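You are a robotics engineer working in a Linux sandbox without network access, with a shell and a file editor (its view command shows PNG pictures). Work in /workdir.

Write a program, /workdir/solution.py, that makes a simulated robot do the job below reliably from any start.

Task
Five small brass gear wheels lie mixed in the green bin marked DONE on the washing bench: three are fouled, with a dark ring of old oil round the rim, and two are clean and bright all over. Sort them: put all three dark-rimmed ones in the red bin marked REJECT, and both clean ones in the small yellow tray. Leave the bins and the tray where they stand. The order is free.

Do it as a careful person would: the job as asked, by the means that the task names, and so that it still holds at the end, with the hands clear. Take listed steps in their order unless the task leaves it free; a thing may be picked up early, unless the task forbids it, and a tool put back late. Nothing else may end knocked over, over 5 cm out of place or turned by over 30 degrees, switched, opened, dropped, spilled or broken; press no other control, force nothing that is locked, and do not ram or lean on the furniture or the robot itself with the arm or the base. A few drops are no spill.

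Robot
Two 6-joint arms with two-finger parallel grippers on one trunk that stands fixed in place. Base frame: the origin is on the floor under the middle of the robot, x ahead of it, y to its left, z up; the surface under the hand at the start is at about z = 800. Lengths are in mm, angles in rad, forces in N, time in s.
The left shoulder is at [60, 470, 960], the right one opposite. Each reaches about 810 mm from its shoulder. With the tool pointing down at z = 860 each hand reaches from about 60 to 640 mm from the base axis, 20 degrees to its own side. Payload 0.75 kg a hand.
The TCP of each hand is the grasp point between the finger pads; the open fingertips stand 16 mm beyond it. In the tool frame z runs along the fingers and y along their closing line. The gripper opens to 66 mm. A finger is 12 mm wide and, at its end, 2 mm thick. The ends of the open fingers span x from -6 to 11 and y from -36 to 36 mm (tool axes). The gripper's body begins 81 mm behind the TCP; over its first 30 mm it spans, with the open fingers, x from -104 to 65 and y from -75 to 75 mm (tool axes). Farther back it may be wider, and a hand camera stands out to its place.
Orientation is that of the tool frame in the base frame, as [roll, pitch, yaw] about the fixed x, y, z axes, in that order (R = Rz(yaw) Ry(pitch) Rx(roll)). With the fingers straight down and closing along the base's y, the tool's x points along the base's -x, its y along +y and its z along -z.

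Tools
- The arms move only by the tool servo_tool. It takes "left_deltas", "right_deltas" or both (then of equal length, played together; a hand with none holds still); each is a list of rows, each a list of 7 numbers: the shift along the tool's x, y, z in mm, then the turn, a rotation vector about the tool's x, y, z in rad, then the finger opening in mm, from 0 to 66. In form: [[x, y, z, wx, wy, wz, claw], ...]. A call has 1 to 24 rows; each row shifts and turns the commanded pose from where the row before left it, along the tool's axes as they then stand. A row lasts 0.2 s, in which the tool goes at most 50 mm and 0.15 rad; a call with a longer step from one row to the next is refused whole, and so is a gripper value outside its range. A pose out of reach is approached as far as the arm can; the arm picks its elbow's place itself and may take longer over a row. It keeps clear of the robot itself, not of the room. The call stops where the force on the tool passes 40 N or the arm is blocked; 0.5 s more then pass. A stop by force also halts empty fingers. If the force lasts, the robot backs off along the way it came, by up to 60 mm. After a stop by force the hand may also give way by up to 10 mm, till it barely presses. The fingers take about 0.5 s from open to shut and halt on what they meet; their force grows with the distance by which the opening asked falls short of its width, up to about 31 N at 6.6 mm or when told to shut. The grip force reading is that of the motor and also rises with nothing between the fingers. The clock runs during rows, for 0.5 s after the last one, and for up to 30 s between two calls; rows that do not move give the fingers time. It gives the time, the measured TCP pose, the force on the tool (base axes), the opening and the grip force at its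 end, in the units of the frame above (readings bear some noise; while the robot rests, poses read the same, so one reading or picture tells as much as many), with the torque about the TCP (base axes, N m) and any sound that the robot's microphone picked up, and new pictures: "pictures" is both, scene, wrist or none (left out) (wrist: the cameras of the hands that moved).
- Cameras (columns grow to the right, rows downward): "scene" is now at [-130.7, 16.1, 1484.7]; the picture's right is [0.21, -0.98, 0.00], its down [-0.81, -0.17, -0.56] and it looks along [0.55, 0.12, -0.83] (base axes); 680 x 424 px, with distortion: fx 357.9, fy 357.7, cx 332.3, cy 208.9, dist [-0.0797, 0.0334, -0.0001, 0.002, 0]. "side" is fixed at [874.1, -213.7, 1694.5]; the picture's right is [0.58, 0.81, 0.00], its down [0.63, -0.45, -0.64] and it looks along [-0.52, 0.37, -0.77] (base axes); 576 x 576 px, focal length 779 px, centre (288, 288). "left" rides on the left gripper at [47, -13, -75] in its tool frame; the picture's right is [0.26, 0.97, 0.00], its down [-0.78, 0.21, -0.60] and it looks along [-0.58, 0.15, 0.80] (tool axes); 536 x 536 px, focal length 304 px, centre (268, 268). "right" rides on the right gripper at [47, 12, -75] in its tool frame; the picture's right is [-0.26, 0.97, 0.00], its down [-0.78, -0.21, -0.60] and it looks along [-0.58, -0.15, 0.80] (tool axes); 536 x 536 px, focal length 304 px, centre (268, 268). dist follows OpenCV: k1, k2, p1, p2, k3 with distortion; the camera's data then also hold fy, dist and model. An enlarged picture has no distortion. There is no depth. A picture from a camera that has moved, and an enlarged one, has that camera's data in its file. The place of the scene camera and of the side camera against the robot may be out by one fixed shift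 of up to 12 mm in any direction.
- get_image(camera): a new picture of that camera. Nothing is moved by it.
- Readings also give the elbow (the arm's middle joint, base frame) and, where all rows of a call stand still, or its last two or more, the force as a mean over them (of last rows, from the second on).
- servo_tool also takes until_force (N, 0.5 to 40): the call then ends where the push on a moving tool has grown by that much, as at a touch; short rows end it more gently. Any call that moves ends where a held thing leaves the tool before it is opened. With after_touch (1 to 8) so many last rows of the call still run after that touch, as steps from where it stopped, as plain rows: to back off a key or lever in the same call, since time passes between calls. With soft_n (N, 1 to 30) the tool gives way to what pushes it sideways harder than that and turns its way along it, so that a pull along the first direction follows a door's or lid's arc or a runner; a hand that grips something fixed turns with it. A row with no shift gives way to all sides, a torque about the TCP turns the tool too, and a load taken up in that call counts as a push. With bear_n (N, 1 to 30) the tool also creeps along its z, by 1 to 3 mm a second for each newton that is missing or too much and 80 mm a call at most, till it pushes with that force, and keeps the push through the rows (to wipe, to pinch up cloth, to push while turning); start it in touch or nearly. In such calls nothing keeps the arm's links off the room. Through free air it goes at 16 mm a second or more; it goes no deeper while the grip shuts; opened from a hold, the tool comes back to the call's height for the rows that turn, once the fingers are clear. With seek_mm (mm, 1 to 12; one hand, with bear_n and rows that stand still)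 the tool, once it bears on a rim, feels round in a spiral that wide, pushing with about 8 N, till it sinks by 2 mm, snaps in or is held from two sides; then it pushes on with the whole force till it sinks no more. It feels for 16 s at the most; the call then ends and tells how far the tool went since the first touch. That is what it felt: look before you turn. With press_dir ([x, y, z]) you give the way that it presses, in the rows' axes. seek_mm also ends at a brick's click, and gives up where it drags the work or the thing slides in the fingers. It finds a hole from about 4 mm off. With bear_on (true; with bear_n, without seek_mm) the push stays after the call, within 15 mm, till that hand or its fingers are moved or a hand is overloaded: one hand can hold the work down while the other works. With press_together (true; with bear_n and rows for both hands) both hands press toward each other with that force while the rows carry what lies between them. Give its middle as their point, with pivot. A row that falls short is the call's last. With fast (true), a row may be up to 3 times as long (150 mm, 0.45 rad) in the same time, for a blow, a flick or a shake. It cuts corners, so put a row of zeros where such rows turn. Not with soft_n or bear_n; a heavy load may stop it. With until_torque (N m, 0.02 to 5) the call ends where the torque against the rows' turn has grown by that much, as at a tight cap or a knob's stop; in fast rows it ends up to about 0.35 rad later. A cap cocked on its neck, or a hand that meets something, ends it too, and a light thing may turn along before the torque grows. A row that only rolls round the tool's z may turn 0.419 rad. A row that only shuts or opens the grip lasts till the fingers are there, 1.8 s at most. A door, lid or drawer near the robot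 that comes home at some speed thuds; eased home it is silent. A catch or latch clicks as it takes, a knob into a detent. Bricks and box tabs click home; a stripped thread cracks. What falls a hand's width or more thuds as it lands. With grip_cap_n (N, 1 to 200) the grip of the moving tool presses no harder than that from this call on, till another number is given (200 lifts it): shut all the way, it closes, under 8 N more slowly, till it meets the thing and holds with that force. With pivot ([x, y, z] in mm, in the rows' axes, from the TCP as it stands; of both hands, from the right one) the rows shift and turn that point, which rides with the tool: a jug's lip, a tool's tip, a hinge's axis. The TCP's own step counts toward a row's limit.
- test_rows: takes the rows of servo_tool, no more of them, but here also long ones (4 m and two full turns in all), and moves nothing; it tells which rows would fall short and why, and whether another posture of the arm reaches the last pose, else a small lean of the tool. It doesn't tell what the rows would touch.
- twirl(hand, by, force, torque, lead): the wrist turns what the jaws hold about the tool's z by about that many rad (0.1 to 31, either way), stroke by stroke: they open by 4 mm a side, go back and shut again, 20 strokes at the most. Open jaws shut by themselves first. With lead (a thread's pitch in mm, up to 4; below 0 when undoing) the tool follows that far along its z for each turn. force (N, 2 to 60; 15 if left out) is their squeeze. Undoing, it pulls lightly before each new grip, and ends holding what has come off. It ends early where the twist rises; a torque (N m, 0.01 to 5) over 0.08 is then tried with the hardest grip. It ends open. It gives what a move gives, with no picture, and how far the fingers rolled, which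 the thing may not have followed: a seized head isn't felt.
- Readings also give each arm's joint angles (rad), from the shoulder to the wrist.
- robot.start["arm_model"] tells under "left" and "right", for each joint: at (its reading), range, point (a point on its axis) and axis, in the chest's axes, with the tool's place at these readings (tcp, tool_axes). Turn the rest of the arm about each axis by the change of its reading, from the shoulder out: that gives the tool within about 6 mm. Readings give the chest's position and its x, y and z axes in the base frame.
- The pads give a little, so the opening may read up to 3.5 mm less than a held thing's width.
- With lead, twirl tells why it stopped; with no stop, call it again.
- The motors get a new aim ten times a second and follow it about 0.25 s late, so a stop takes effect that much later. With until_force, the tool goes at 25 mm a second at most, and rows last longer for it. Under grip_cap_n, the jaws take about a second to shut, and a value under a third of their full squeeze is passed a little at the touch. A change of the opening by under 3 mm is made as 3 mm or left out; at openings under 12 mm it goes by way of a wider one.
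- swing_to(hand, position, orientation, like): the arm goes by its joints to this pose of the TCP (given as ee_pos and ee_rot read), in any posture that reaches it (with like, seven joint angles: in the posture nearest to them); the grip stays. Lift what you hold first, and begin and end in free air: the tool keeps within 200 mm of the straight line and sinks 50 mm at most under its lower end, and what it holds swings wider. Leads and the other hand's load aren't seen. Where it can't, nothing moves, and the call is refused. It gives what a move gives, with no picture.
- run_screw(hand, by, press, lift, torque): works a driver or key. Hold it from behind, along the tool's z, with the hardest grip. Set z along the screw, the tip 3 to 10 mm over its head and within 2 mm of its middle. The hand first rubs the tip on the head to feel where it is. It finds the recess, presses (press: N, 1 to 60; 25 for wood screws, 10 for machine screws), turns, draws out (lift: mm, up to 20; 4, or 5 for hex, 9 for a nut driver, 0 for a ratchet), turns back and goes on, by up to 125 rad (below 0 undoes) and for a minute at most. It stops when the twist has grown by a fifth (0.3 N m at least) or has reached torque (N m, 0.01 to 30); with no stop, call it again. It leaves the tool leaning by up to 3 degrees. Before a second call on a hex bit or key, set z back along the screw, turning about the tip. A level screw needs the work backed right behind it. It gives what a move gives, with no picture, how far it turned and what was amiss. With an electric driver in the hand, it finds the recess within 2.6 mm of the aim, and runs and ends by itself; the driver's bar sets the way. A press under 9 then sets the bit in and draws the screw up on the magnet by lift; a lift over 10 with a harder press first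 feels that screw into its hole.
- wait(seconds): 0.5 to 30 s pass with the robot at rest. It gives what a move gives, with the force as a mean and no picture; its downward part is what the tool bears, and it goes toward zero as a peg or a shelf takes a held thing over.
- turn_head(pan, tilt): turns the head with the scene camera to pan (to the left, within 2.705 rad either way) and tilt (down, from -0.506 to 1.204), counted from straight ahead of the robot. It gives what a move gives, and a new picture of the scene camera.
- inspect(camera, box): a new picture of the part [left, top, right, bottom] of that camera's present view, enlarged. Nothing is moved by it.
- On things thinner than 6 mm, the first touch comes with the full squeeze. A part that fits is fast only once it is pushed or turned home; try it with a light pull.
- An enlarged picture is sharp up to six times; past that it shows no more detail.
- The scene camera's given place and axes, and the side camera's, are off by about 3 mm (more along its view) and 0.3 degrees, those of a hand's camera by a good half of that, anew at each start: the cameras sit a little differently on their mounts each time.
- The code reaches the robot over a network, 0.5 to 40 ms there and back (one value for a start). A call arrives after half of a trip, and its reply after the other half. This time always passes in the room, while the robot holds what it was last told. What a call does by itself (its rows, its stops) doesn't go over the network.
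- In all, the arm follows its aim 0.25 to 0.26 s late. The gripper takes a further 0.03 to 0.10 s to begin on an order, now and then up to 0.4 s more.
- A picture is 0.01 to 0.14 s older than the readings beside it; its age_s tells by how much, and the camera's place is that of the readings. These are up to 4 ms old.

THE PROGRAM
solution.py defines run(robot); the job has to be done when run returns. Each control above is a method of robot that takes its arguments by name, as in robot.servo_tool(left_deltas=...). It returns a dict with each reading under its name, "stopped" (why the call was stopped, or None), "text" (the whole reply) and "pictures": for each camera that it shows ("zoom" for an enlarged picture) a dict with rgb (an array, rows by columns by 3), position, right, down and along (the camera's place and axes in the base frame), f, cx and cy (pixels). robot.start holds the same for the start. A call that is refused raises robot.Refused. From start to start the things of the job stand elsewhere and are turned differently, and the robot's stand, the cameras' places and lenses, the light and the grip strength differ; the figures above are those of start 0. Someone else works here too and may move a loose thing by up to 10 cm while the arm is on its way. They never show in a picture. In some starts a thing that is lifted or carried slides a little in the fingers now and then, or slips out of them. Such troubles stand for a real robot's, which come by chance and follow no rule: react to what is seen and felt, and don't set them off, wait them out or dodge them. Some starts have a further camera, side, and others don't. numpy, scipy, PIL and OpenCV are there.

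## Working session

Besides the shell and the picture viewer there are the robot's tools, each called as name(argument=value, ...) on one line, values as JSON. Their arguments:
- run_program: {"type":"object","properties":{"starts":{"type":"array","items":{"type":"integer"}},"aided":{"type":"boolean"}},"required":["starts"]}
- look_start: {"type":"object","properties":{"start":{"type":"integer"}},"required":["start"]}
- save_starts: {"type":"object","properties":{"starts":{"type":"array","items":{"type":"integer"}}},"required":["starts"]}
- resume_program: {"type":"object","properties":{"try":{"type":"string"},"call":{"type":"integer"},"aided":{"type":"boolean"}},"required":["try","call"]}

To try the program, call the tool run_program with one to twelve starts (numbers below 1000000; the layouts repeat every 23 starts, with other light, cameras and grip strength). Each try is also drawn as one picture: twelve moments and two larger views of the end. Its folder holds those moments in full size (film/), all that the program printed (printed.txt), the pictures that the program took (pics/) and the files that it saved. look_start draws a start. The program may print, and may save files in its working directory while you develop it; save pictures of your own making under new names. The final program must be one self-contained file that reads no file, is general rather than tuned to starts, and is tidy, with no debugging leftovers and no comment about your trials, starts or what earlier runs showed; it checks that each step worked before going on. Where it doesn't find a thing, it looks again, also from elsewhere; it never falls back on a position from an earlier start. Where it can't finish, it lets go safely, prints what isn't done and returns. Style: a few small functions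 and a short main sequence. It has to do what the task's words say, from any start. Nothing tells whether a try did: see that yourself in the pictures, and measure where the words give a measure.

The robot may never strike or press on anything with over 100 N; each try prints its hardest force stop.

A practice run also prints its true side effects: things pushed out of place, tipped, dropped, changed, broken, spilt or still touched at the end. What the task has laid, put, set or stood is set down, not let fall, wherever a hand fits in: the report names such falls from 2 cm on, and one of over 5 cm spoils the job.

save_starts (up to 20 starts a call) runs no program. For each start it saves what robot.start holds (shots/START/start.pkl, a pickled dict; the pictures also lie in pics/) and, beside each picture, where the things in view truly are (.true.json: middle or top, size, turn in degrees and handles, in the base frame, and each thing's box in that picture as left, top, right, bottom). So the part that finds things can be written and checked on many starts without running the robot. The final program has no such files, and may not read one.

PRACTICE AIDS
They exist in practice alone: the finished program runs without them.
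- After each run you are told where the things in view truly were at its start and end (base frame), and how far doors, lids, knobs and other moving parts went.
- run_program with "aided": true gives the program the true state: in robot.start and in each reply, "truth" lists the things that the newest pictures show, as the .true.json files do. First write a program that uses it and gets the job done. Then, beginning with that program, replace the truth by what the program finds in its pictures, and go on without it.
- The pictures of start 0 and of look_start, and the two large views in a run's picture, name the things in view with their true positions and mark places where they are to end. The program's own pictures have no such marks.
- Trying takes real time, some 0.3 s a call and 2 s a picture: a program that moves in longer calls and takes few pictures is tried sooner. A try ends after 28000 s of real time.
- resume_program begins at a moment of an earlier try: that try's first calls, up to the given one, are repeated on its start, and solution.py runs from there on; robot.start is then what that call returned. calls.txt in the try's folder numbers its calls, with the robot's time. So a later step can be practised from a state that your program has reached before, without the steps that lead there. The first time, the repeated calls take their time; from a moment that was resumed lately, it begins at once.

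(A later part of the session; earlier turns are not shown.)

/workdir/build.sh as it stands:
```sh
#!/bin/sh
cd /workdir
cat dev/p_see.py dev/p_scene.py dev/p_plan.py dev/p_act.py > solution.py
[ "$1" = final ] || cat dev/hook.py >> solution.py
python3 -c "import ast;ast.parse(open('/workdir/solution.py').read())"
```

View /workdir/pics/a.png

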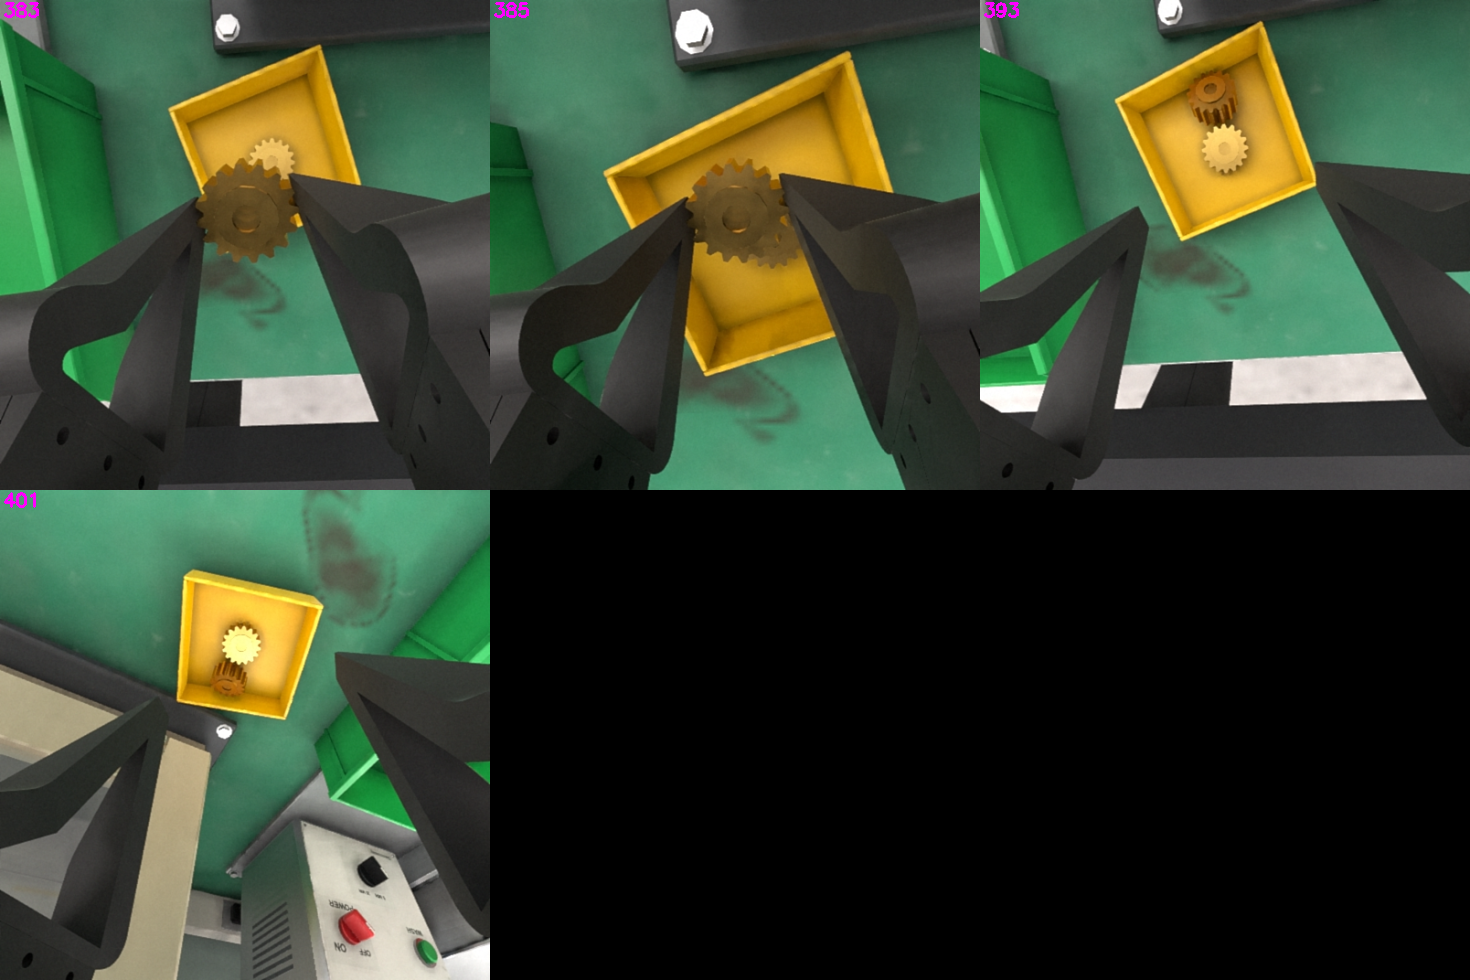

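```bash
cd /workdir; ./build.sh; tail -3 solution.py
```

```text
_slide = slide_free
def slide_free(scene, arm, box, gear):
    print('   slide', arm.hand, len(_LOG), gear.shows); _slide(scene, arm, box, gear); print('   slid to', gear.xy.round())
```

run_program(starts=[212,213,214,215,216,217,218,219,220,221,222,223])

```text
start 212: the program ran to its end; ended at 191 s after 126 calls; force stops 0; side effects: none; picture: runs/031_start212/film.png
truly, at the start (base frame, mm): oily pinion middle [505.0, 183.0, 812.0], turned 90.0 degrees; inspection reject bin top [498.0, 429.0, 804.0], turned -6.0 degrees; oily pinion middle [455.0, 213.0, 812.0], turned 90.0 degrees; oily pinion middle [555.0, 153.0, 812.0], turned 90.0 degrees; brass pinion middle [455.0, 153.0, 812.0], turned 90.0 degrees; first kit tray top [445.0, -77.0, 803.0], turned -145.0 degrees; brass pinion middle [555.0, 213.0, 812.0], turned 90.0 degrees; drying heat dial middle [686.0, -505.0, 1025.0], turned to 0.0 degrees (shut 0.0, open 120.0); drying cabinet power switch middle [686.0, -615.0, 1025.0], turned to 0.0 degrees (shut 0.0, open 90.0); drying cabinet door middle [678.0, -261.0, 1000.0], turned to 0.0 degrees (shut 0.0, open 110.0); parts bin middle [498.0, 429.0, 835.0], turned -6.0 degrees; parts bin middle [505.0, 183.0, 845.0], turned -90.0 degrees; sponge middle [480.0, -830.0, 816.0]; washing bench second drawer middle [548.0, -670.0, 676.0], slid to 0.0 (shut 0.0, open 331.0)
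truly, at the end (base frame, mm): oily pinion middle [498.0, 427.0, 812.0], turned 88.0 degrees; inspection reject bin top [498.0, 429.0, 804.0], turned -6.0 degrees; oily pinion middle [494.0, 471.0, 812.0], turned 116.0 degrees; oily pinion middle [493.0, 379.0, 812.0], turned 57.0 degrees; brass pinion middle [447.0, -72.0, 811.0], turned 115.0 degrees; first kit tray top [439.0, -67.0, 803.0], turned -146.0 degrees; brass pinion middle [411.0, -59.0, 811.0], turned -29.0 degrees; parts bin middle [498.0, 429.0, 835.0], turned -6.0 degrees; sponge middle [480.0, -830.0, 816.0]
truly, parts that move: drying heat dial turns from 0 (shut) to 120 (open) degrees: 0 at the start, 0 to 0 on the way, 0 at the end; drying cabinet power switch turns from 0 (shut) to 90 (open) degrees: 0 at the start, 0 to 0 on the way, 0 at the end; drying cabinet door turns from 0 (shut) to 110 (open) degrees: 0 at the start, 0 to 0 on the way, 0 at the end; washing bench second drawer slides from 0 (shut) to 331 (open) mm: 0 at the start, 0 to 0 on the way, 0 at the end; ultrasonic cleaner power switch turns from 0 (shut) to 90 (open) degrees: 0 at the start, 0 to 0 on the way, 0 at the end; wash button slides from 0 (shut) to 4 (open) mm: -0 at the start, -0 to -0 on the way, -0 at the end; wash time dial turns from 0 (shut) to 60 (open) degrees: 0 at the start, 0 to 0 on the way, 0 at the end; washing bench first drawer slides from 0 (shut) to 331 (open) mm: 0 at the start, 0 to 0 on the way, 0 at the end
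6 left fouled [523. 196.] -> red 
28 left fouled [456. 217.] -> red 
54 left fouled [554. 155.] -> red 
75 left clean [453. 154.] -> yellow 
97 left clean [557. 213.] -> yellow 
Done: 3 of 3 fouled gears are in the red box.
Done: 2 of 2 clean gears are in the yellow box.

start 213: the program ran to its end; ended at 189 s after 118 calls; force stops 0; side effects: none; picture: runs/031_start213/film.png
truly, at the start (base frame, mm): oily pinion middle [455.0, 161.0, 812.0], turned 90.0 degrees; inspection reject bin top [414.0, 443.0, 804.0], turned -175.0 degrees; oily pinion middle [405.0, 191.0, 812.0], turned 90.0 degrees; oily pinion middle [505.0, 131.0, 812.0], turned 90.0 degrees; brass pinion middle [405.0, 131.0, 812.0], turned 90.0 degrees; first kit tray top [440.0, -68.0, 803.0], turned 163.0 degrees; brass pinion middle [505.0, 191.0, 812.0], turned 90.0 degrees; kit tray middle [440.0, -68.0, 820.0], turned 161.0 degrees; parts bin middle [455.0, 161.0, 845.0], turned -90.0 degrees; parts bin middle [414.0, 443.0, 835.0], turned -175.0 degrees; drying cabinet door middle [628.0, -261.0, 1000.0], turned to 0.0 degrees (shut 0.0, open 110.0); ultrasonic cleaner power switch middle [686.0, 130.0, 957.0], turned to 0.0 degrees (shut 0.0, open 90.0)
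truly, at the end (base frame, mm): oily pinion middle [406.0, 444.0, 812.0], turned 91.0 degrees; inspection reject bin top [413.0, 443.0, 804.0], turned -175.0 degrees; oily pinion middle [397.0, 505.0, 812.0], turned 118.0 degrees; oily pinion middle [408.0, 393.0, 812.0], turned 69.0 degrees; brass pinion middle [440.0, -70.0, 811.0], turned 90.0 degrees; first kit tray top [435.0, -55.0, 803.0], turned 160.0 degrees; brass pinion middle [417.0, -30.0, 811.0], turned 16.0 degrees; parts bin middle [413.0, 443.0, 835.0], turned -175.0 degrees; sponge middle [430.0, -830.0, 816.0]; drying cabinet power switch middle [636.0, -615.0, 1025.0], turned to 0.0 degrees (shut 0.0, open 90.0); drying heat dial middle [636.0, -505.0, 1025.0], turned to 0.0 degrees (shut 0.0, open 120.0)
truly, parts that move: drying cabinet door turns from 0 (shut) to 110 (open) degrees: 0 at the start, 0 to 0 on the way, 0 at the end; ultrasonic cleaner power switch turns from 0 (shut) to 90 (open) degrees: 0 at the start, 0 to 0 on the way, 0 at the end; drying cabinet power switch turns from 0 (shut) to 90 (open) degrees: 0 at the start, 0 to 0 on the way, 0 at the end; drying heat dial turns from 0 (shut) to 120 (open) degrees: 0 at the start, 0 to 0 on the way, 0 at the end; wash time dial turns from 0 (shut) to 60 (open) degrees: 0 at the start, 0 to 0 on the way, 0 at the end; wash button slides from 0 (shut) to 4 (open) mm: -0 at the start, -0 to -0 on the way, -0 at the end; washing bench first drawer slides from 0 (shut) to 331 (open) mm: 0 at the start, 0 to 0 on the way, 0 at the end; cleaner lid turns from 0 (shut) to 100 (open) degrees: -0 at the start, -0 to -0 on the way, -0 at the end
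6 left fouled [462. 172.] -> red 
27 left fouled [408. 197.] -> red 
46 left fouled [502. 138.] -> red 
68 left clean [404. 140.] -> yellow 
90 left clean [503. 194.] -> yellow 
Done: 3 of 3 fouled gears are in the red box.
Done: 2 of 2 clean gears are in the yellow box.

start 214: the program ran to its end; ended at 221 s after 145 calls; force stops 0; side effects: none; picture: runs/031_start214/film.png
truly, at the start (base frame, mm): oily pinion middle [505.0, -197.0, 812.0], turned 90.0 degrees; inspection reject bin top [465.0, 46.0, 804.0], turned 43.0 degrees; oily pinion middle [455.0, -167.0, 812.0], turned 90.0 degrees; oily pinion middle [555.0, -227.0, 812.0], turned 90.0 degrees; brass pinion middle [455.0, -227.0, 812.0], turned 90.0 degrees; first kit tray top [461.0, -426.0, 803.0], turned -120.0 degrees; brass pinion middle [555.0, -167.0, 812.0], turned 90.0 degrees; kit tray middle [461.0, -426.0, 820.0], turned -122.0 degrees; drying cabinet door middle [678.0, -361.0, 1000.0], turned to 0.0 degrees (shut 0.0, open 110.0); drying heat dial middle [686.0, -605.0, 1025.0], turned to 0.0 degrees (shut 0.0, open 120.0); parts bin middle [505.0, -197.0, 845.0], turned -90.0 degrees; cleaner lid middle [788.0, 340.0, 953.0], turned to -0.0 degrees (shut 0.0, open 100.0)
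truly, at the end (base frame, mm): oily pinion middle [482.0, 3.0, 812.0], turned -171.0 degrees; inspection reject bin top [458.0, 42.0, 804.0], turned 45.0 degrees; oily pinion middle [447.0, 37.0, 812.0], turned 57.0 degrees; oily pinion middle [409.0, 69.0, 812.0], turned -164.0 degrees; brass pinion middle [464.0, -409.0, 811.0], turned 78.0 degrees; first kit tray top [461.0, -426.0, 803.0], turned -120.0 degrees; brass pinion middle [446.0, -449.0, 811.0], turned -33.0 degrees; kit tray middle [461.0, -426.0, 820.0], turned -122.0 degrees
truly, parts that move: drying cabinet door turns from 0 (shut) to 110 (open) degrees: 0 at the start, 0 to 0 on the way, 0 at the end; drying heat dial turns from 0 (shut) to 120 (open) degrees: 0 at the start, 0 to 0 on the way, 0 at the end; cleaner lid turns from 0 (shut) to 100 (open) degrees: -0 at the start, -0 to -0 on the way, -0 at the end; ultrasonic cleaner power switch turns from 0 (shut) to 90 (open) degrees: 0 at the start, 0 to 0 on the way, 0 at the end; washing bench second drawer slides from 0 (shut) to 331 (open) mm: 0 at the start, 0 to 0 on the way, 0 at the end; wash time dial turns from 0 (shut) to 60 (open) degrees: 0 at the start, 0 to 0 on the way, 0 at the end; wash button slides from 0 (shut) to 4 (open) mm: -0 at the start, -0 to -0 on the way, -0 at the end; washing bench first drawer slides from 0 (shut) to 331 (open) mm: 0 at the start, 0 to 0 on the way, 0 at the end
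6 right clean [ 452. -227.] -> yellow 
28 right clean [ 555. -167.] -> yellow 
Trouble: the right hand missed the gear.
45 right fouled [ 504. -196.] -> red 
68 right fouled [ 456. -167.] -> red 
92 right clean [ 588. -186.] -> yellow 
116 right fouled [ 560. -225.] -> red 
Done: 3 of 3 fouled gears are in the red box.
Done: 2 of 2 clean gears are in the yellow box.

start 215: the program ran to its end; ended at 268 s after 158 calls; force stops 0; side effects: none; picture: runs/031_start215/film.png
truly, at the start (base frame, mm): oily pinion middle [455.0, 116.0, 812.0], turned 90.0 degrees; inspection reject bin top [480.0, 379.0, 804.0], turned 6.0 degrees; oily pinion middle [405.0, 146.0, 812.0], turned 90.0 degrees; oily pinion middle [505.0, 86.0, 812.0], turned 90.0 degrees; brass pinion middle [405.0, 86.0, 812.0], turned 90.0 degrees; first kit tray top [368.0, -100.0, 803.0], turned 102.0 degrees; brass pinion middle [505.0, 146.0, 812.0], turned 90.0 degrees; kit tray middle [368.0, -100.0, 820.0], turned 100.0 degrees; parts bin middle [480.0, 379.0, 835.0], turned 6.0 degrees; parts bin middle [455.0, 116.0, 845.0], turned -90.0 degrees; wash button middle [692.0, 195.0, 962.0], slid to -0.0 (shut 0.0, open 4.0); ultrasonic cleaner power switch middle [686.0, 80.0, 957.0], turned to 0.0 degrees (shut 0.0, open 90.0); drying cabinet door middle [628.0, -311.0, 1000.0], turned to 0.0 degrees (shut 0.0, open 110.0); wash time dial middle [686.0, 140.0, 882.0], turned to 0.0 degrees (shut 0.0, open 60.0); cleaner lid middle [737.0, 390.0, 953.0], turned to -0.0 degrees (shut 0.0, open 100.0)
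truly, at the end (base frame, mm): oily pinion middle [471.0, 394.0, 812.0], turned 6.0 degrees; inspection reject bin top [480.0, 379.0, 804.0], turned 6.0 degrees; oily pinion middle [477.0, 328.0, 812.0], turned 121.0 degrees; oily pinion middle [479.0, 440.0, 812.0], turned 138.0 degrees; brass pinion middle [369.0, -108.0, 811.0], turned 84.0 degrees; first kit tray top [363.0, -95.0, 803.0], turned 101.0 degrees; brass pinion middle [346.0, -77.0, 811.0], turned -83.0 degrees; parts bin middle [480.0, 379.0, 835.0], turned 6.0 degrees; drying heat dial middle [637.0, -555.0, 1025.0], turned to 0.0 degrees (shut 0.0, open 120.0); drying cabinet power switch middle [636.0, -665.0, 1025.0], turned to 0.0 degrees (shut 0.0, open 90.0); sponge middle [430.0, -880.0, 816.0]
truly, parts that move: wash button slides from 0 (shut) to 4 (open) mm: -0 at the start, -0 to -0 on the way, -0 at the end; ultrasonic cleaner power switch turns from 0 (shut) to 90 (open) degrees: 0 at the start, 0 to 0 on the way, 0 at the end; drying cabinet door turns from 0 (shut) to 110 (open) degrees: 0 at the start, 0 to 0 on the way, 0 at the end; wash time dial turns from 0 (shut) to 60 (open) degrees: 0 at the start, 0 to 0 on the way, 0 at the end; cleaner lid turns from 0 (shut) to 100 (open) degrees: -0 at the start, -0 to -0 on the way, -0 at the end; drying heat dial turns from 0 (shut) to 120 (open) degrees: 0 at the start, 0 to 0 on the way, 0 at the end; drying cabinet power switch turns from 0 (shut) to 90 (open) degrees: 0 at the start, 0 to 0 on the way, 0 at the end; washing bench first drawer slides from 0 (shut) to 331 (open) mm: 0 at the start, 0 to 0 on the way, 0 at the end
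6 left fouled [460. 127.] -> red 
34 left fouled [400. 148.] -> red 
52 left fouled [502.  84.] -> red 
   STOP call 63 stopped in row 8 (left hand): the held thing left the tool; the commanded pose is now the measured one
Trouble: the gear slipped out of the left hand.
69 left fouled [485. 105.] -> red 
90 left clean [402.  86.] -> yellow 
Trouble: the clean gear isn't seen where it was set down.
117 left clean [506. 146.] -> yellow 
   STOP call 127 stopped in row 7 (left hand): the held thing left the tool; the commanded pose is now the measured one
Trouble: the gear slipped out of the left hand.
133 left clean [483. 135.] -> yellow 
Done: 3 of 3 fouled gears are in the red box.
Done: 2 of 2 clean gears are in the yellow box.

start 216: the program ran to its end; ended at 210 s after 131 calls; force stops 0; side effects: none; picture: runs/031_start216/film.png
truly, at the start (base frame, mm): oily pinion middle [405.0, 160.0, 812.0], turned 90.0 degrees; inspection reject bin top [374.0, 448.0, 804.0], turned 154.0 degrees; oily pinion middle [355.0, 190.0, 812.0], turned 90.0 degrees; oily pinion middle [455.0, 130.0, 812.0], turned 90.0 degrees; brass pinion middle [355.0, 130.0, 812.0], turned 90.0 degrees; first kit tray top [420.0, -47.0, 803.0], turned -179.0 degrees; brass pinion middle [455.0, 190.0, 812.0], turned 90.0 degrees; drying heat dial middle [586.0, -505.0, 1025.0], turned to 0.0 degrees (shut 0.0, open 120.0); drying cabinet power switch middle [586.0, -615.0, 1025.0], turned to 0.0 degrees (shut 0.0, open 90.0); drying cabinet door middle [578.0, -261.0, 1000.0], turned to 0.0 degrees (shut 0.0, open 110.0); parts bin middle [374.0, 448.0, 835.0], turned 154.0 degrees; parts bin middle [405.0, 160.0, 845.0], turned -90.0 degrees; washing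 bench second drawer middle [448.0, -670.0, 676.0], slid to 0.0 (shut 0.0, open 331.0); wash button middle [642.0, 245.0, 962.0], slid to -0.0 (shut 0.0, open 4.0); ultrasonic cleaner power switch middle [636.0, 130.0, 957.0], turned to 0.0 degrees (shut 0.0, open 90.0)
truly, at the end (base frame, mm): oily pinion middle [375.0, 457.0, 812.0], turned 88.0 degrees; inspection reject bin top [374.0, 448.0, 804.0], turned 154.0 degrees; oily pinion middle [340.0, 405.0, 812.0], turned 90.0 degrees; oily pinion middle [396.0, 512.0, 812.0], turned -157.0 degrees; brass pinion middle [431.0, -54.0, 811.0], turned 110.0 degrees; first kit tray top [417.0, -43.0, 803.0], turned 179.0 degrees; brass pinion middle [383.0, -31.0, 811.0], turned 29.0 degrees; parts bin middle [374.0, 448.0, 835.0], turned 154.0 degrees; drying cabinet power switch middle [586.0, -615.0, 1025.0], turned to 0.0 degrees (shut 0.0, open 90.0); sponge middle [380.0, -830.0, 816.0]; drying heat dial middle [586.0, -505.0, 1025.0], turned to 0.0 degrees (shut 0.0, open 120.0)
truly, parts that move: drying heat dial turns from 0 (shut) to 120 (open) degrees: 0 at the start, 0 to 0 on the way, 0 at the end; drying cabinet power switch turns from 0 (shut) to 90 (open) degrees: 0 at the start, 0 to 0 on the way, 0 at the end; drying cabinet door turns from 0 (shut) to 110 (open) degrees: 0 at the start, 0 to 0 on the way, 0 at the end; washing bench second drawer slides from 0 (shut) to 331 (open) mm: 0 at the start, 0 to 0 on the way, 0 at the end; wash button slides from 0 (shut) to 4 (open) mm: -0 at the start, -0 to -0 on the way, -0 at the end; ultrasonic cleaner power switch turns from 0 (shut) to 90 (open) degrees: 0 at the start, 0 to 0 on the way, 0 at the end; wash time dial turns from 0 (shut)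 to 60 (open) degrees: 0 at the start, 0 to 0 on the way, 0 at the end; washing bench first drawer slides from 0 (shut) to 331 (open) mm: 0 at the start, 0 to 0 on the way, 0 at the end
6 left fouled [417. 170.] -> red 
29 left fouled [358. 201.] -> red 
49 left fouled [455. 141.] -> red 
71 left clean [356. 143.] -> yellow 
94 left clean [456. 198.] -> yellow 
Done: 3 of 3 fouled gears are in the red box.
Done: 2 of 2 clean gears are in the yellow box.

start 217: the program ran to its end; ended at 842 s after 411 calls; force stops 31, the hardest at 50 N; side effects: none; picture: runs/031_start217/film.png
truly, at the start (base frame, mm): oily pinion middle [505.0, 11.0, 812.0], turned 90.0 degrees; inspection reject bin top [435.0, 243.0, 804.0], turned 83.0 degrees; oily pinion middle [455.0, 41.0, 812.0], turned 90.0 degrees; oily pinion middle [555.0, -19.0, 812.0], turned 90.0 degrees; brass pinion middle [455.0, -19.0, 812.0], turned 90.0 degrees; first kit tray top [475.0, -227.0, 803.0], turned 44.0 degrees; brass pinion middle [555.0, 41.0, 812.0], turned 90.0 degrees; parts bin middle [435.0, 243.0, 835.0], turned 83.0 degrees; parts bin middle [505.0, 11.0, 845.0], turned -90.0 degrees; kit tray middle [475.0, -227.0, 820.0], turned 43.0 degrees; wash button middle [742.0, 145.0, 962.0], slid to -0.0 (shut 0.0, open 4.0); ultrasonic cleaner power switch middle [736.0, 30.0, 957.0], turned to 0.0 degrees (shut 0.0, open 90.0)
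truly, at the end (base frame, mm): oily pinion middle [493.0, 234.0, 812.0], turned 83.0 degrees; inspection reject bin top [435.0, 243.0, 804.0], turned 83.0 degrees; oily pinion middle [431.0, 243.0, 812.0], turned 95.0 degrees; oily pinion middle [387.0, 243.0, 812.0], turned 119.0 degrees; brass pinion middle [476.0, -248.0, 811.0], turned 50.0 degrees; first kit tray top [471.0, -230.0, 803.0], turned 44.0 degrees; brass pinion middle [564.0, 21.0, 812.0], turned 58.0 degrees
truly, parts that move: wash button slides from 0 (shut) to 4 (open) mm: -0 at the start, -0 to -0 on the way, -0 at the end; ultrasonic cleaner power switch turns from 0 (shut) to 90 (open) degrees: 0 at the start, 0 to 0 on the way, 0 at the end; washing bench first drawer slides from 0 (shut) to 331 (open) mm: 0 at the start, 0 to 0 on the way, 0 at the end; wash time dial turns from 0 (shut) to 60 (open) degrees: 0 at the start, 0 to 0 on the way, 0 at the end; cleaner lid turns from 0 (shut) to 100 (open) degrees: -0 at the start, -0 to -0 on the way, -0 at the end; drying cabinet door turns from 0 (shut) to 110 (open) degrees: 0 at the start, 0 to 0 on the way, 0 at the end; drying heat dial turns from 0 (shut) to 120 (open) degrees: 0 at the start, 0 to 0 on the way, 0 at the end
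(the readings are from after the stop); the commanded pose is now the mea
Trouble: the left hand was stopped.
327 left clean [571.  77.] -> green [442. -12.]
   STOP call 330 stopped in row 7 (left hand): the force on the tool passed its limit at 40 N (the readings are from after the stop); the commanded pose is now the mea
Trouble: the left hand was stopped.
336 left clean [568.  79.] -> green [443.  12.]
   slide left 336 teeth
   STOP call 339 stopped in row 7 (left hand): the force on the tool passed its limit at 40 N (the readings are from after the stop); the commanded pose is now the mea
Trouble: the left hand was stopped.
345 left clean [571.  77.] -> green [443. -12.]
   slide left 345 teeth
   STOP call 348 stopped in row 7 (left hand): the force on the tool passed its limit at 40 N (the readings are from after the stop); the commanded pose is now the mea
Trouble: the left hand was stopped.
354 left clean [570.  75.] -> green [443. -12.]
   STOP call 357 stopped in row 7 (left hand): the force on the tool passed its limit at 40 N (the readings are from after the stop); the commanded pose is now the mea
Trouble: the left hand was stopped.
363 left clean [570.  75.] -> green [443. -12.]
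   slide left 363 teeth
   STOP call 366 stopped in row 7 (left hand): the force on the tool passed its limit at 40 N (the readings are from after the stop); the commanded pose is now the mea
Trouble: the left hand was stopped.
372 left clean [570.  72.] -> green [443.  12.]
   slide left 372 teeth
   STOP call 375 stopped in row 7 (left hand): the force on the tool passed its limit at 40 N (the readings are from after the stop); the commanded pose is now the mea
Trouble: the left hand was stopped.
381 left clean [568.  64.] -> green [443.  12.]
   STOP call 384 stopped in row 7 (left hand): the force on the tool passed its limit at 40 N (the readings are from after the stop); the commanded pose is now the mea
   STOP call 385 stopped in row 3 (left hand): the force on the tool passed its limit at 40 N (the readings are from after the stop); the commanded pose is now the mea
   STOP call 386 stopped in row 3 (left hand): the force on the tool passed its limit at 40 N (the readings are from after the stop); the commanded pose is now the mea
Trouble: the left hand was stopped.
392 left clean [569.  64.] -> green [443.   0.]
   slide right 392 teeth
   slid to [564.   8.]
Done: 3 of 3 fouled gears are in the red box.
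Not done: 1 of 2 clean gears are in the yellow box.

start 218: the program ran to its end; ended at 335 s after 189 calls; force stops 0; side effects: none; picture: runs/031_start218/film.png
truly, at the start (base frame, mm): oily pinion middle [405.0, 91.0, 812.0], turned 90.0 degrees; inspection reject bin top [434.0, 398.0, 804.0], turned -7.0 degrees; oily pinion middle [355.0, 121.0, 812.0], turned 90.0 degrees; oily pinion middle [455.0, 61.0, 812.0], turned 90.0 degrees; brass pinion middle [355.0, 61.0, 812.0], turned 90.0 degrees; first kit tray top [466.0, -147.0, 803.0], turned -162.0 degrees; brass pinion middle [455.0, 121.0, 812.0], turned 90.0 degrees; parts bin middle [434.0, 398.0, 835.0], turned -7.0 degrees; parts bin middle [405.0, 91.0, 845.0], turned -90.0 degrees; wash button middle [642.0, 195.0, 962.0], slid to -0.0 (shut 0.0, open 4.0); kit tray middle [466.0, -147.0, 820.0], turned -163.0 degrees; cleaner lid middle [688.0, 390.0, 953.0], turned to -0.0 degrees (shut 0.0, open 100.0); wash time dial middle [636.0, 140.0, 882.0], turned to 0.0 degrees (shut 0.0, open 60.0); ultrasonic cleaner power switch middle [636.0, 80.0, 957.0], turned to 0.0 degrees (shut 0.0, open 90.0); drying cabinet door middle [578.0, -311.0, 1000.0], turned to 0.0 degrees (shut 0.0, open 110.0); washing bench first drawer middle [448.0, 120.0, 676.0], slid to 0.0 (shut 0.0, open 331.0)
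truly, at the end (base frame, mm): oily pinion middle [422.0, 353.0, 812.0], turned -4.0 degrees; inspection reject bin top [432.0, 399.0, 804.0], turned -6.0 degrees; oily pinion middle [435.0, 459.0, 812.0], turned 113.0 degrees; oily pinion middle [421.0, 423.0, 812.0], turned 56.0 degrees; brass pinion middle [490.0, -133.0, 811.0], turned 128.0 degrees; first kit tray top [466.0, -147.0, 803.0], turned -162.0 degrees; brass pinion middle [452.0, -154.0, 811.0], turned 155.0 degrees; drying heat dial middle [586.0, -555.0, 1025.0], turned to 0.0 degrees (shut 0.0, open 120.0); parts bin middle [432.0, 399.0, 835.0], turned -6.0 degrees; drying cabinet power switch middle [586.0, -665.0, 1025.0], turned to 0.0 degrees (shut 0.0, open 90.0); sponge middle [380.0, -880.0, 816.0]; side panel middle [455.0, 890.0, 815.0], turned -90.0 degrees
truly, parts that move: wash button slides from 0 (shut) to 4 (open) mm: -0 at the start, -0 to -0 on the way, -0 at the end; cleaner lid turns from 0 (shut) to 100 (open) degrees: -0 at the start, -0 to -0 on the way, -0 at the end; wash time dial turns from 0 (shut) to 60 (open) degrees: 0 at the start, 0 to 0 on the way, 0 at the end; ultrasonic cleaner power switch turns from 0 (shut) to 90 (open) degrees: 0 at the start, 0 to 0 on the way, 0 at the end; drying cabinet door turns from 0 (shut) to 110 (open) degrees: 0 at the start, 0 to 0 on the way, 0 at the end; washing bench first drawer slides from 0 (shut) to 331 (open) mm: 0 at the start, 0 to 0 on the way, 0 at the end; drying heat dial turns from 0 (shut) to 120 (open) degrees: 0 at the start, 0 to 0 on the way, 0 at the end; drying cabinet power switch turns from 0 (shut) to 90 (open) degrees: 0 at the start, 0 to 0 on the way, 0 at the end
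6 left fouled [398.  88.] -> red 
28 left fouled [363. 127.] -> red 
56 left fouled [461.  66.] -> red 
81 right clean [361.  69.] -> yellow 
Trouble: the clean gear has moved.
92 left clean [458. 124.] -> green [328. -84.]
117 right clean [330. -85.] -> yellow 
140 left clean [318. 115.] -> green [341. -60.]
   slide left 142 teeth
   slid to [348. 120.]
156 right clean [348. 120.] -> yellow 
Done: 3 of 3 fouled gears are in the red box.
Done: 2 of 2 clean gears are in the yellow box.

start 219: the program ran to its end; ended at 227 s after 151 calls; force stops 0; side effects: none; picture: runs/031_start219/film.png
truly, at the start (base frame, mm): oily pinion middle [455.0, 154.0, 812.0], turned 90.0 degrees; inspection reject bin top [411.0, 397.0, 804.0], turned 113.0 degrees; oily pinion middle [405.0, 184.0, 812.0], turned 90.0 degrees; oily pinion middle [505.0, 124.0, 812.0], turned 90.0 degrees; brass pinion middle [405.0, 124.0, 812.0], turned 90.0 degrees; first kit tray top [364.0, -48.0, 803.0], turned 67.0 degrees; brass pinion middle [505.0, 184.0, 812.0], turned 90.0 degrees; kit tray middle [364.0, -48.0, 820.0], turned 65.0 degrees; parts bin middle [411.0, 397.0, 835.0], turned 113.0 degrees; parts bin middle [455.0, 154.0, 845.0], turned -90.0 degrees; wash button middle [692.0, 195.0, 962.0], slid to -0.0 (shut 0.0, open 4.0); cleaner lid middle [738.0, 390.0, 953.0], turned to -0.0 degrees (shut 0.0, open 100.0); ultrasonic cleaner power switch middle [686.0, 80.0, 957.0], turned to 0.0 degrees (shut 0.0, open 90.0); wash time dial middle [686.0, 140.0, 882.0], turned to 0.0 degrees (shut 0.0, open 60.0); drying cabinet door middle [628.0, -311.0, 1000.0], turned to 0.0 degrees (shut 0.0, open 110.0)
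truly, at the end (base frame, mm): oily pinion middle [413.0, 386.0, 812.0], turned 43.0 degrees; inspection reject bin top [411.0, 397.0, 804.0], turned 113.0 degrees; oily pinion middle [352.0, 377.0, 812.0], turned 47.0 degrees; oily pinion middle [453.0, 420.0, 812.0], turned 54.0 degrees; brass pinion middle [376.0, -62.0, 811.0], turned 131.0 degrees; first kit tray top [363.0, -47.0, 803.0], turned 67.0 degrees; brass pinion middle [347.0, -32.0, 811.0], turned 1.0 degrees; parts bin middle [411.0, 397.0, 835.0], turned 113.0 degrees; drying heat dial middle [636.0, -555.0, 1025.0], turned to 0.0 degrees (shut 0.0, open 120.0); drying cabinet power switch middle [636.0, -665.0, 1025.0], turned to 0.0 degrees (shut 0.0, open 90.0); sponge middle [430.0, -880.0, 816.0]
truly, parts that move: wash button slides from 0 (shut) to 4 (open) mm: -0 at the start, -0 to -0 on the way, -0 at the end; cleaner lid turns from 0 (shut) to 100 (open) degrees: -0 at the start, -0 to -0 on the way, -0 at the end; ultrasonic cleaner power switch turns from 0 (shut) to 90 (open) degrees: 0 at the start, 0 to 0 on the way, 0 at the end; wash time dial turns from 0 (shut) to 60 (open) degrees: 0 at the start, 0 to 0 on the way, 0 at the end; drying cabinet door turns from 0 (shut) to 110 (open) degrees: 0 at the start, 0 to 0 on the way, 0 at the end; drying heat dial turns from 0 (shut) to 120 (open) degrees: 0 at the start, 0 to 0 on the way, 0 at the end; drying cabinet power switch turns from 0 (shut) to 90 (open) degrees: 0 at the start, 0 to 0 on the way, 0 at the end; washing bench first drawer slides from 0 (shut) to 331 (open) mm: 0 at the start, 0 to 0 on the way, 0 at the end
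6 left fouled [455. 159.] -> red 
30 left fouled [405. 177.] -> red 
54 left fouled [509. 116.] -> red 
   STOP call 65 stopped in row 8 (left hand): the held thing left the tool; the commanded pose is now the measured one
Trouble: the gear slipped out of the left hand.
71 left fouled [492. 141.] -> red 
93 left clean [410. 118.] -> yellow 
116 left clean [505. 176.] -> yellow 
Done: 3 of 3 fouled gears are in the red box.
Done: 2 of 2 clean gears are in the yellow box.

start 220: the program ran to its end; ended at 320 s after 204 calls; force stops 0; side effects: none; picture: runs/031_start220/film.png
truly, at the start (base frame, mm): oily pinion middle [505.0, -64.0, 812.0], turned 90.0 degrees; inspection reject bin top [460.0, 202.0, 804.0], turned -15.0 degrees; oily pinion middle [455.0, -34.0, 812.0], turned 90.0 degrees; oily pinion middle [555.0, -94.0, 812.0], turned 90.0 degrees; brass pinion middle [455.0, -94.0, 812.0], turned 90.0 degrees; first kit tray top [525.0, -343.0, 803.0], turned 156.0 degrees; brass pinion middle [555.0, -34.0, 812.0], turned 90.0 degrees; parts bin middle [460.0, 202.0, 835.0], turned -15.0 degrees; parts bin middle [505.0, -64.0, 845.0], turned -90.0 degrees; kit tray middle [525.0, -343.0, 820.0], turned 154.0 degrees; drying cabinet door middle [678.0, -261.0, 1000.0], turned to 0.0 degrees (shut 0.0, open 110.0); drying heat dial middle [686.0, -505.0, 1025.0], turned to 0.0 degrees (shut 0.0, open 120.0)
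truly, at the end (base frame, mm): oily pinion middle [466.0, 254.0, 812.0], turned 170.0 degrees; inspection reject bin top [460.0, 202.0, 804.0], turned -15.0 degrees; oily pinion middle [452.0, 203.0, 812.0], turned 2.0 degrees; oily pinion middle [444.0, 145.0, 812.0], turned 32.0 degrees; brass pinion middle [518.0, -361.0, 811.0], turned 24.0 degrees; first kit tray top [525.0, -343.0, 803.0], turned 156.0 degrees; brass pinion middle [528.0, -327.0, 811.0], turned 95.0 degrees; sponge middle [480.0, -830.0, 816.0]
truly, parts that move: drying cabinet door turns from 0 (shut) to 110 (open) degrees: 0 at the start, 0 to 0 on the way, 0 at the end; drying heat dial turns from 0 (shut) to 120 (open) degrees: 0 at the start, 0 to 0 on the way, 0 at the end; ultrasonic cleaner power switch turns from 0 (shut) to 90 (open) degrees: 0 at the start, 0 to 0 on the way, 0 at the end; washing bench first drawer slides from 0 (shut) to 331 (open) mm: 0 at the start, 0 to 0 on the way, 0 at the end; wash time dial turns from 0 (shut) to 60 (open) degrees: 0 at the start, 0 to 0 on the way, 0 at the end; wash button slides from 0 (shut) to 4 (open) mm: -0 at the start, -0 to -0 on the way, -0 at the end; drying cabinet power switch turns from 0 (shut) to 90 (open) degrees: 0 at the start, 0 to 0 on the way, 0 at the end; washing bench second drawer slides from 0 (shut) to 331 (open) mm: 0 at the start, 0 to 0 on the way, 0 at the end
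6 right clean [469. -90.] -> yellow 
   STOP call 17 stopped in row 6 (right hand): the held thing left the tool; the commanded pose is now the measured one
Trouble: the gear slipped out of the right hand.
23 right clean [451. -99.] -> yellow 
51 left fouled [457. -30.] -> red 
77 right clean [555. -37.] -> yellow 
101 right fouled [506. -66.] -> green [435. -36.]
124 left fouled [436. -33.] -> red 
150 right fouled [557. -83.] -> green [436. -36.]
174 left fouled [437. -33.] -> red 
Done: 3 of 3 fouled gears are in the red box.
Done: 2 of 2 clean gears are in the yellow box.

start 221: the program ran to its end; ended at 278 s after 198 calls; force stops 0; side effects: none; picture: runs/031_start221/film.png
truly, at the start (base frame, mm): oily pinion middle [455.0, 163.0, 812.0], turned 90.0 degrees; inspection reject bin top [475.0, 436.0, 804.0], turned -153.0 degrees; oily pinion middle [405.0, 193.0, 812.0], turned 90.0 degrees; oily pinion middle [505.0, 133.0, 812.0], turned 90.0 degrees; brass pinion middle [405.0, 133.0, 812.0], turned 90.0 degrees; first kit tray top [363.0, -49.0, 803.0], turned 126.0 degrees; brass pinion middle [505.0, 193.0, 812.0], turned 90.0 degrees; parts bin middle [475.0, 436.0, 835.0], turned -153.0 degrees; kit tray middle [363.0, -49.0, 820.0], turned 124.0 degrees; parts bin middle [455.0, 163.0, 845.0], turned -90.0 degrees; cleaner lid middle [738.0, 390.0, 953.0], turned to -0.0 degrees (shut 0.0, open 100.0); wash button middle [692.0, 195.0, 962.0], slid to -0.0 (shut 0.0, open 4.0); wash time dial middle [686.0, 140.0, 882.0], turned to 0.0 degrees (shut 0.0, open 60.0); ultrasonic cleaner power switch middle [686.0, 80.0, 957.0], turned to 0.0 degrees (shut 0.0, open 90.0); washing bench first drawer middle [498.0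, 120.0, 676.0], slid to 0.0 (shut 0.0, open 331.0)
truly, at the end (base frame, mm): oily pinion middle [435.0, 456.0, 812.0], turned 106.0 degrees; inspection reject bin top [475.0, 436.0, 804.0], turned -153.0 degrees; oily pinion middle [475.0, 419.0, 812.0], turned 150.0 degrees; oily pinion middle [459.0, 477.0, 820.0], turned 171.0 degrees; brass pinion middle [341.0, -47.0, 811.0], turned 93.0 degrees; first kit tray top [360.0, -47.0, 803.0], turned 123.0 degrees; brass pinion middle [386.0, -66.0, 811.0], turned 2.0 degrees; parts bin middle [475.0, 436.0, 835.0], turned -153.0 degrees; sponge middle [430.0, -880.0, 816.0]; drying cabinet power switch middle [636.0, -665.0, 1025.0], turned to 0.0 degrees (shut 0.0, open 90.0); drying heat dial middle [636.0, -555.0, 1025.0], turned to 0.0 degrees (shut 0.0, open 120.0)
truly, parts that move: cleaner lid turns from 0 (shut) to 100 (open) degrees: -0 at the start, -0 to -0 on the way, -0 at the end; wash button slides from 0 (shut) to 4 (open) mm: -0 at the start, -0 to -0 on the way, -0 at the end; wash time dial turns from 0 (shut) to 60 (open) degrees: 0 at the start, 0 to 0 on the way, 0 at the end; ultrasonic cleaner power switch turns from 0 (shut) to 90 (open) degrees: 0 at the start, 0 to 0 on the way, 0 at the end; washing bench first drawer slides from 0 (shut) to 331 (open) mm: 0 at the start, 0 to 0 on the way, 0 at the end; drying heat dial turns from 0 (shut) to 120 (open) degrees: 0 at the start, 0 to 0 on the way, 0 at the end; drying cabinet power switch turns from 0 (shut) to 90 (open) degrees: 0 at the start, 0 to 0 on the way, 0 at the end; drying cabinet door turns from 0 (shut) to 110 (open) degrees: 0 at the start, 0 to 0 on the way, 0 at the end
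6 left fouled [462. 174.] -> red 
31 left fouled [400. 179.] -> red 
54 left clean [410. 131.] -> yellow 
84 left fouled [508. 127.] -> red 
Trouble: the fouled gear isn't seen where it was set down.
161 left clean [495. 189.] -> yellow 
Done: 3 of 3 fouled gears are in the red box.
Done: 2 of 2 clean gears are in the yellow box.

start 222: the program ran to its end; ended at 267 s after 158 calls; force stops 0; side effects: none; picture: runs/031_start222/film.png
truly, at the start (base frame, mm): oily pinion middle [455.0, -151.0, 812.0], turned 90.0 degrees; inspection reject bin top [399.0, 107.0, 804.0], turned 129.0 degrees; oily pinion middle [405.0, -121.0, 812.0], turned 90.0 degrees; oily pinion middle [505.0, -181.0, 812.0], turned 90.0 degrees; brass pinion middle [405.0, -181.0, 812.0], turned 90.0 degrees; first kit tray top [449.0, -411.0, 803.0], turned 107.0 degrees; brass pinion middle [505.0, -121.0, 812.0], turned 90.0 degrees; parts bin middle [399.0, 107.0, 835.0], turned 129.0 degrees; drying cabinet door middle [628.0, -311.0, 1000.0], turned to 0.0 degrees (shut 0.0, open 110.0); parts bin middle [455.0, -151.0, 845.0], turned -90.0 degrees; kit tray middle [449.0, -411.0, 820.0], turned 105.0 degrees; ultrasonic cleaner power switch middle [686.0, 80.0, 957.0], turned to 0.0 degrees (shut 0.0, open 90.0); wash button middle [692.0, 195.0, 962.0], slid to -0.0 (shut 0.0, open 4.0)
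truly, at the end (base frame, mm): oily pinion middle [348.0, 75.0, 812.0], turned 5.0 degrees; inspection reject bin top [391.0, 109.0, 804.0], turned 127.0 degrees; oily pinion middle [377.0, 139.0, 812.0], turned 113.0 degrees; oily pinion middle [400.0, 96.0, 812.0], turned 174.0 degrees; brass pinion middle [453.0, -431.0, 811.0], turned 129.0 degrees; first kit tray top [449.0, -411.0, 803.0], turned 107.0 degrees; brass pinion middle [433.0, -387.0, 811.0], turned 134.0 degrees; kit tray middle [449.0, -411.0, 820.0], turned 105.0 degrees; drying heat dial middle [636.0, -555.0, 1025.0], turned to 0.0 degrees (shut 0.0, open 120.0); drying cabinet power switch middle [636.0, -665.0, 1025.0], turned to 0.0 degrees (shut 0.0, open 90.0); sponge middle [430.0, -880.0, 816.0]
truly, parts that move: drying cabinet door turns from 0 (shut) to 110 (open) degrees: 0 at the start, 0 to 0 on the way, 0 at the end; ultrasonic cleaner power switch turns from 0 (shut) to 90 (open) degrees: 0 at the start, 0 to 0 on the way, 0 at the end; wash button slides from 0 (shut) to 4 (open) mm: -0 at the start, -0 to -0 on the way, -0 at the end; drying cabinet power switch turns from 0 (shut) to 90 (open) degrees: 0 at the start, 0 to 0 on the way, 0 at the end; drying heat dial turns from 0 (shut) to 120 (open) degrees: 0 at the start, 0 to 0 on the way, 0 at the end; washing bench first drawer slides from 0 (shut) to 331 (open) mm: 0 at the start, 0 to 0 on the way, 0 at the end; wash time dial turns from 0 (shut) to 60 (open) degrees: 0 at the start, 0 to 0 on the way, 0 at the end; washing bench second drawer slides from 0 (shut) to 331 (open) mm: 0 at the start, 0 to 0 on the way, 0 at the end
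6 right clean [ 414. -183.] -> yellow 
26 right clean [ 502. -116.] -> yellow 
46 right fouled [ 405. -118.] -> red 
   STOP call 56 stopped in row 7 (right hand): the held thing left the tool; the commanded pose is now the measured one
Trouble: the gear slipped out of the right hand.
62 right fouled [ 451. -150.] -> red 
83 right fouled [ 397. -122.] -> red 
105 right fouled [ 501. -180.] -> red 
Trouble: something is in the way of the gear.
Done: 3 of 3 fouled gears are in the red box.
Done: 2 of 2 clean gears are in the yellow box.

start 223: the program ran to its end; ended at 316 s after 203 calls; force stops 0; side effects: none; picture: runs/031_start223/film.png
truly, at the start (base frame, mm): oily pinion middle [455.0, -214.0, 812.0], turned 90.0 degrees; inspection reject bin top [399.0, 73.0, 804.0], turned 44.0 degrees; oily pinion middle [405.0, -184.0, 812.0], turned 90.0 degrees; oily pinion middle [505.0, -244.0, 812.0], turned 90.0 degrees; brass pinion middle [405.0, -244.0, 812.0], turned 90.0 degrees; first kit tray top [502.0, -508.0, 803.0], turned 180.0 degrees; brass pinion middle [505.0, -184.0, 812.0], turned 90.0 degrees; parts bin middle [399.0, 73.0, 835.0], turned 44.0 degrees; drying cabinet door middle [628.0, -361.0, 1000.0], turned to 0.0 degrees (shut 0.0, open 110.0); parts bin middle [455.0, -214.0, 845.0], turned -90.0 degrees; drying heat dial middle [636.0, -605.0, 1025.0], turned to 0.0 degrees (shut 0.0, open 120.0); kit tray middle [502.0, -508.0, 820.0], turned 178.0 degrees; ultrasonic cleaner power switch middle [686.0, 30.0, 957.0], turned to 0.0 degrees (shut 0.0, open 90.0); drying cabinet power switch middle [636.0, -715.0, 1025.0], turned to 0.0 degrees (shut 0.0, open 90.0); washing bench first drawer middle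 [498.0, 70.0, 676.0], slid to 0.0 (shut 0.0, open 331.0); wash button middle [692.0, 145.0, 962.0], slid to -0.0 (shut 0.0, open 4.0)
truly, at the end (base frame, mm): oily pinion middle [384.0, 78.0, 812.0], turned 170.0 degrees; inspection reject bin top [398.0, 71.0, 804.0], turned 44.0 degrees; oily pinion middle [421.0, 33.0, 812.0], turned 16.0 degrees; oily pinion middle [349.0, 121.0, 812.0], turned -112.0 degrees; brass pinion middle [480.0, -503.0, 811.0], turned 44.0 degrees; first kit tray top [502.0, -508.0, 803.0], turned 180.0 degrees; brass pinion middle [515.0, -515.0, 811.0], turned -24.0 degrees; kit tray middle [502.0, -508.0, 820.0], turned 178.0 degrees; drying heat dial middle [636.0, -605.0, 1025.0], turned to 0.0 degrees (shut 0.0, open 120.0); drying cabinet power switch middle [636.0, -715.0, 1025.0], turned to 0.0 degrees (shut 0.0, open 90.0); side panel middle [505.0, 840.0, 815.0], turned -90.0 degrees
truly, parts that move: drying cabinet door turns from 0 (shut) to 110 (open) degrees: 0 at the start, 0 to 0 on the way, 0 at the end; drying heat dial turns from 0 (shut) to 120 (open) degrees: 0 at the start, 0 to 0 on the way, 0 at the end; ultrasonic cleaner power switch turns from 0 (shut) to 90 (open) degrees: 0 at the start, 0 to 0 on the way, 0 at the end; drying cabinet power switch turns from 0 (shut) to 90 (open) degrees: 0 at the start, 0 to 0 on the way, 0 at the end; washing bench first drawer slides from 0 (shut) to 331 (open) mm: 0 at the start, 0 to 0 on the way, 0 at the end; wash button slides from 0 (shut) to 4 (open) mm: -0 at the start, -0 to -0 on the way, -0 at the end; wash time dial turns from 0 (shut) to 60 (open) degrees: 0 at the start, 0 to 0 on the way, 0 at the end; cleaner lid turns from 0 (shut) to 100 (open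) degrees: -0 at the start, -0 to -0 on the way, -0 at the end
6 right fouled [ 399. -180.] -> red 
31 right clean [ 401. -235.] -> yellow 
51 right clean [ 502. -181.] -> yellow 
75 right fouled [ 452. -209.] -> red 
97 right fouled [ 502. -239.] -> red 
Trouble: something is in the way of the gear.
Trouble: something is in the way of the gear.
140 right fouled [ 402. -185.] -> green [356. -36.]
161 left fouled [357. -42.] -> red 
Trouble: the fouled gear has moved.
172 left fouled [356. -56.] -> red 
Done: 3 of 3 fouled gears are in the red box.
Done: 2 of 2 clean gears are in the yellow box.
```

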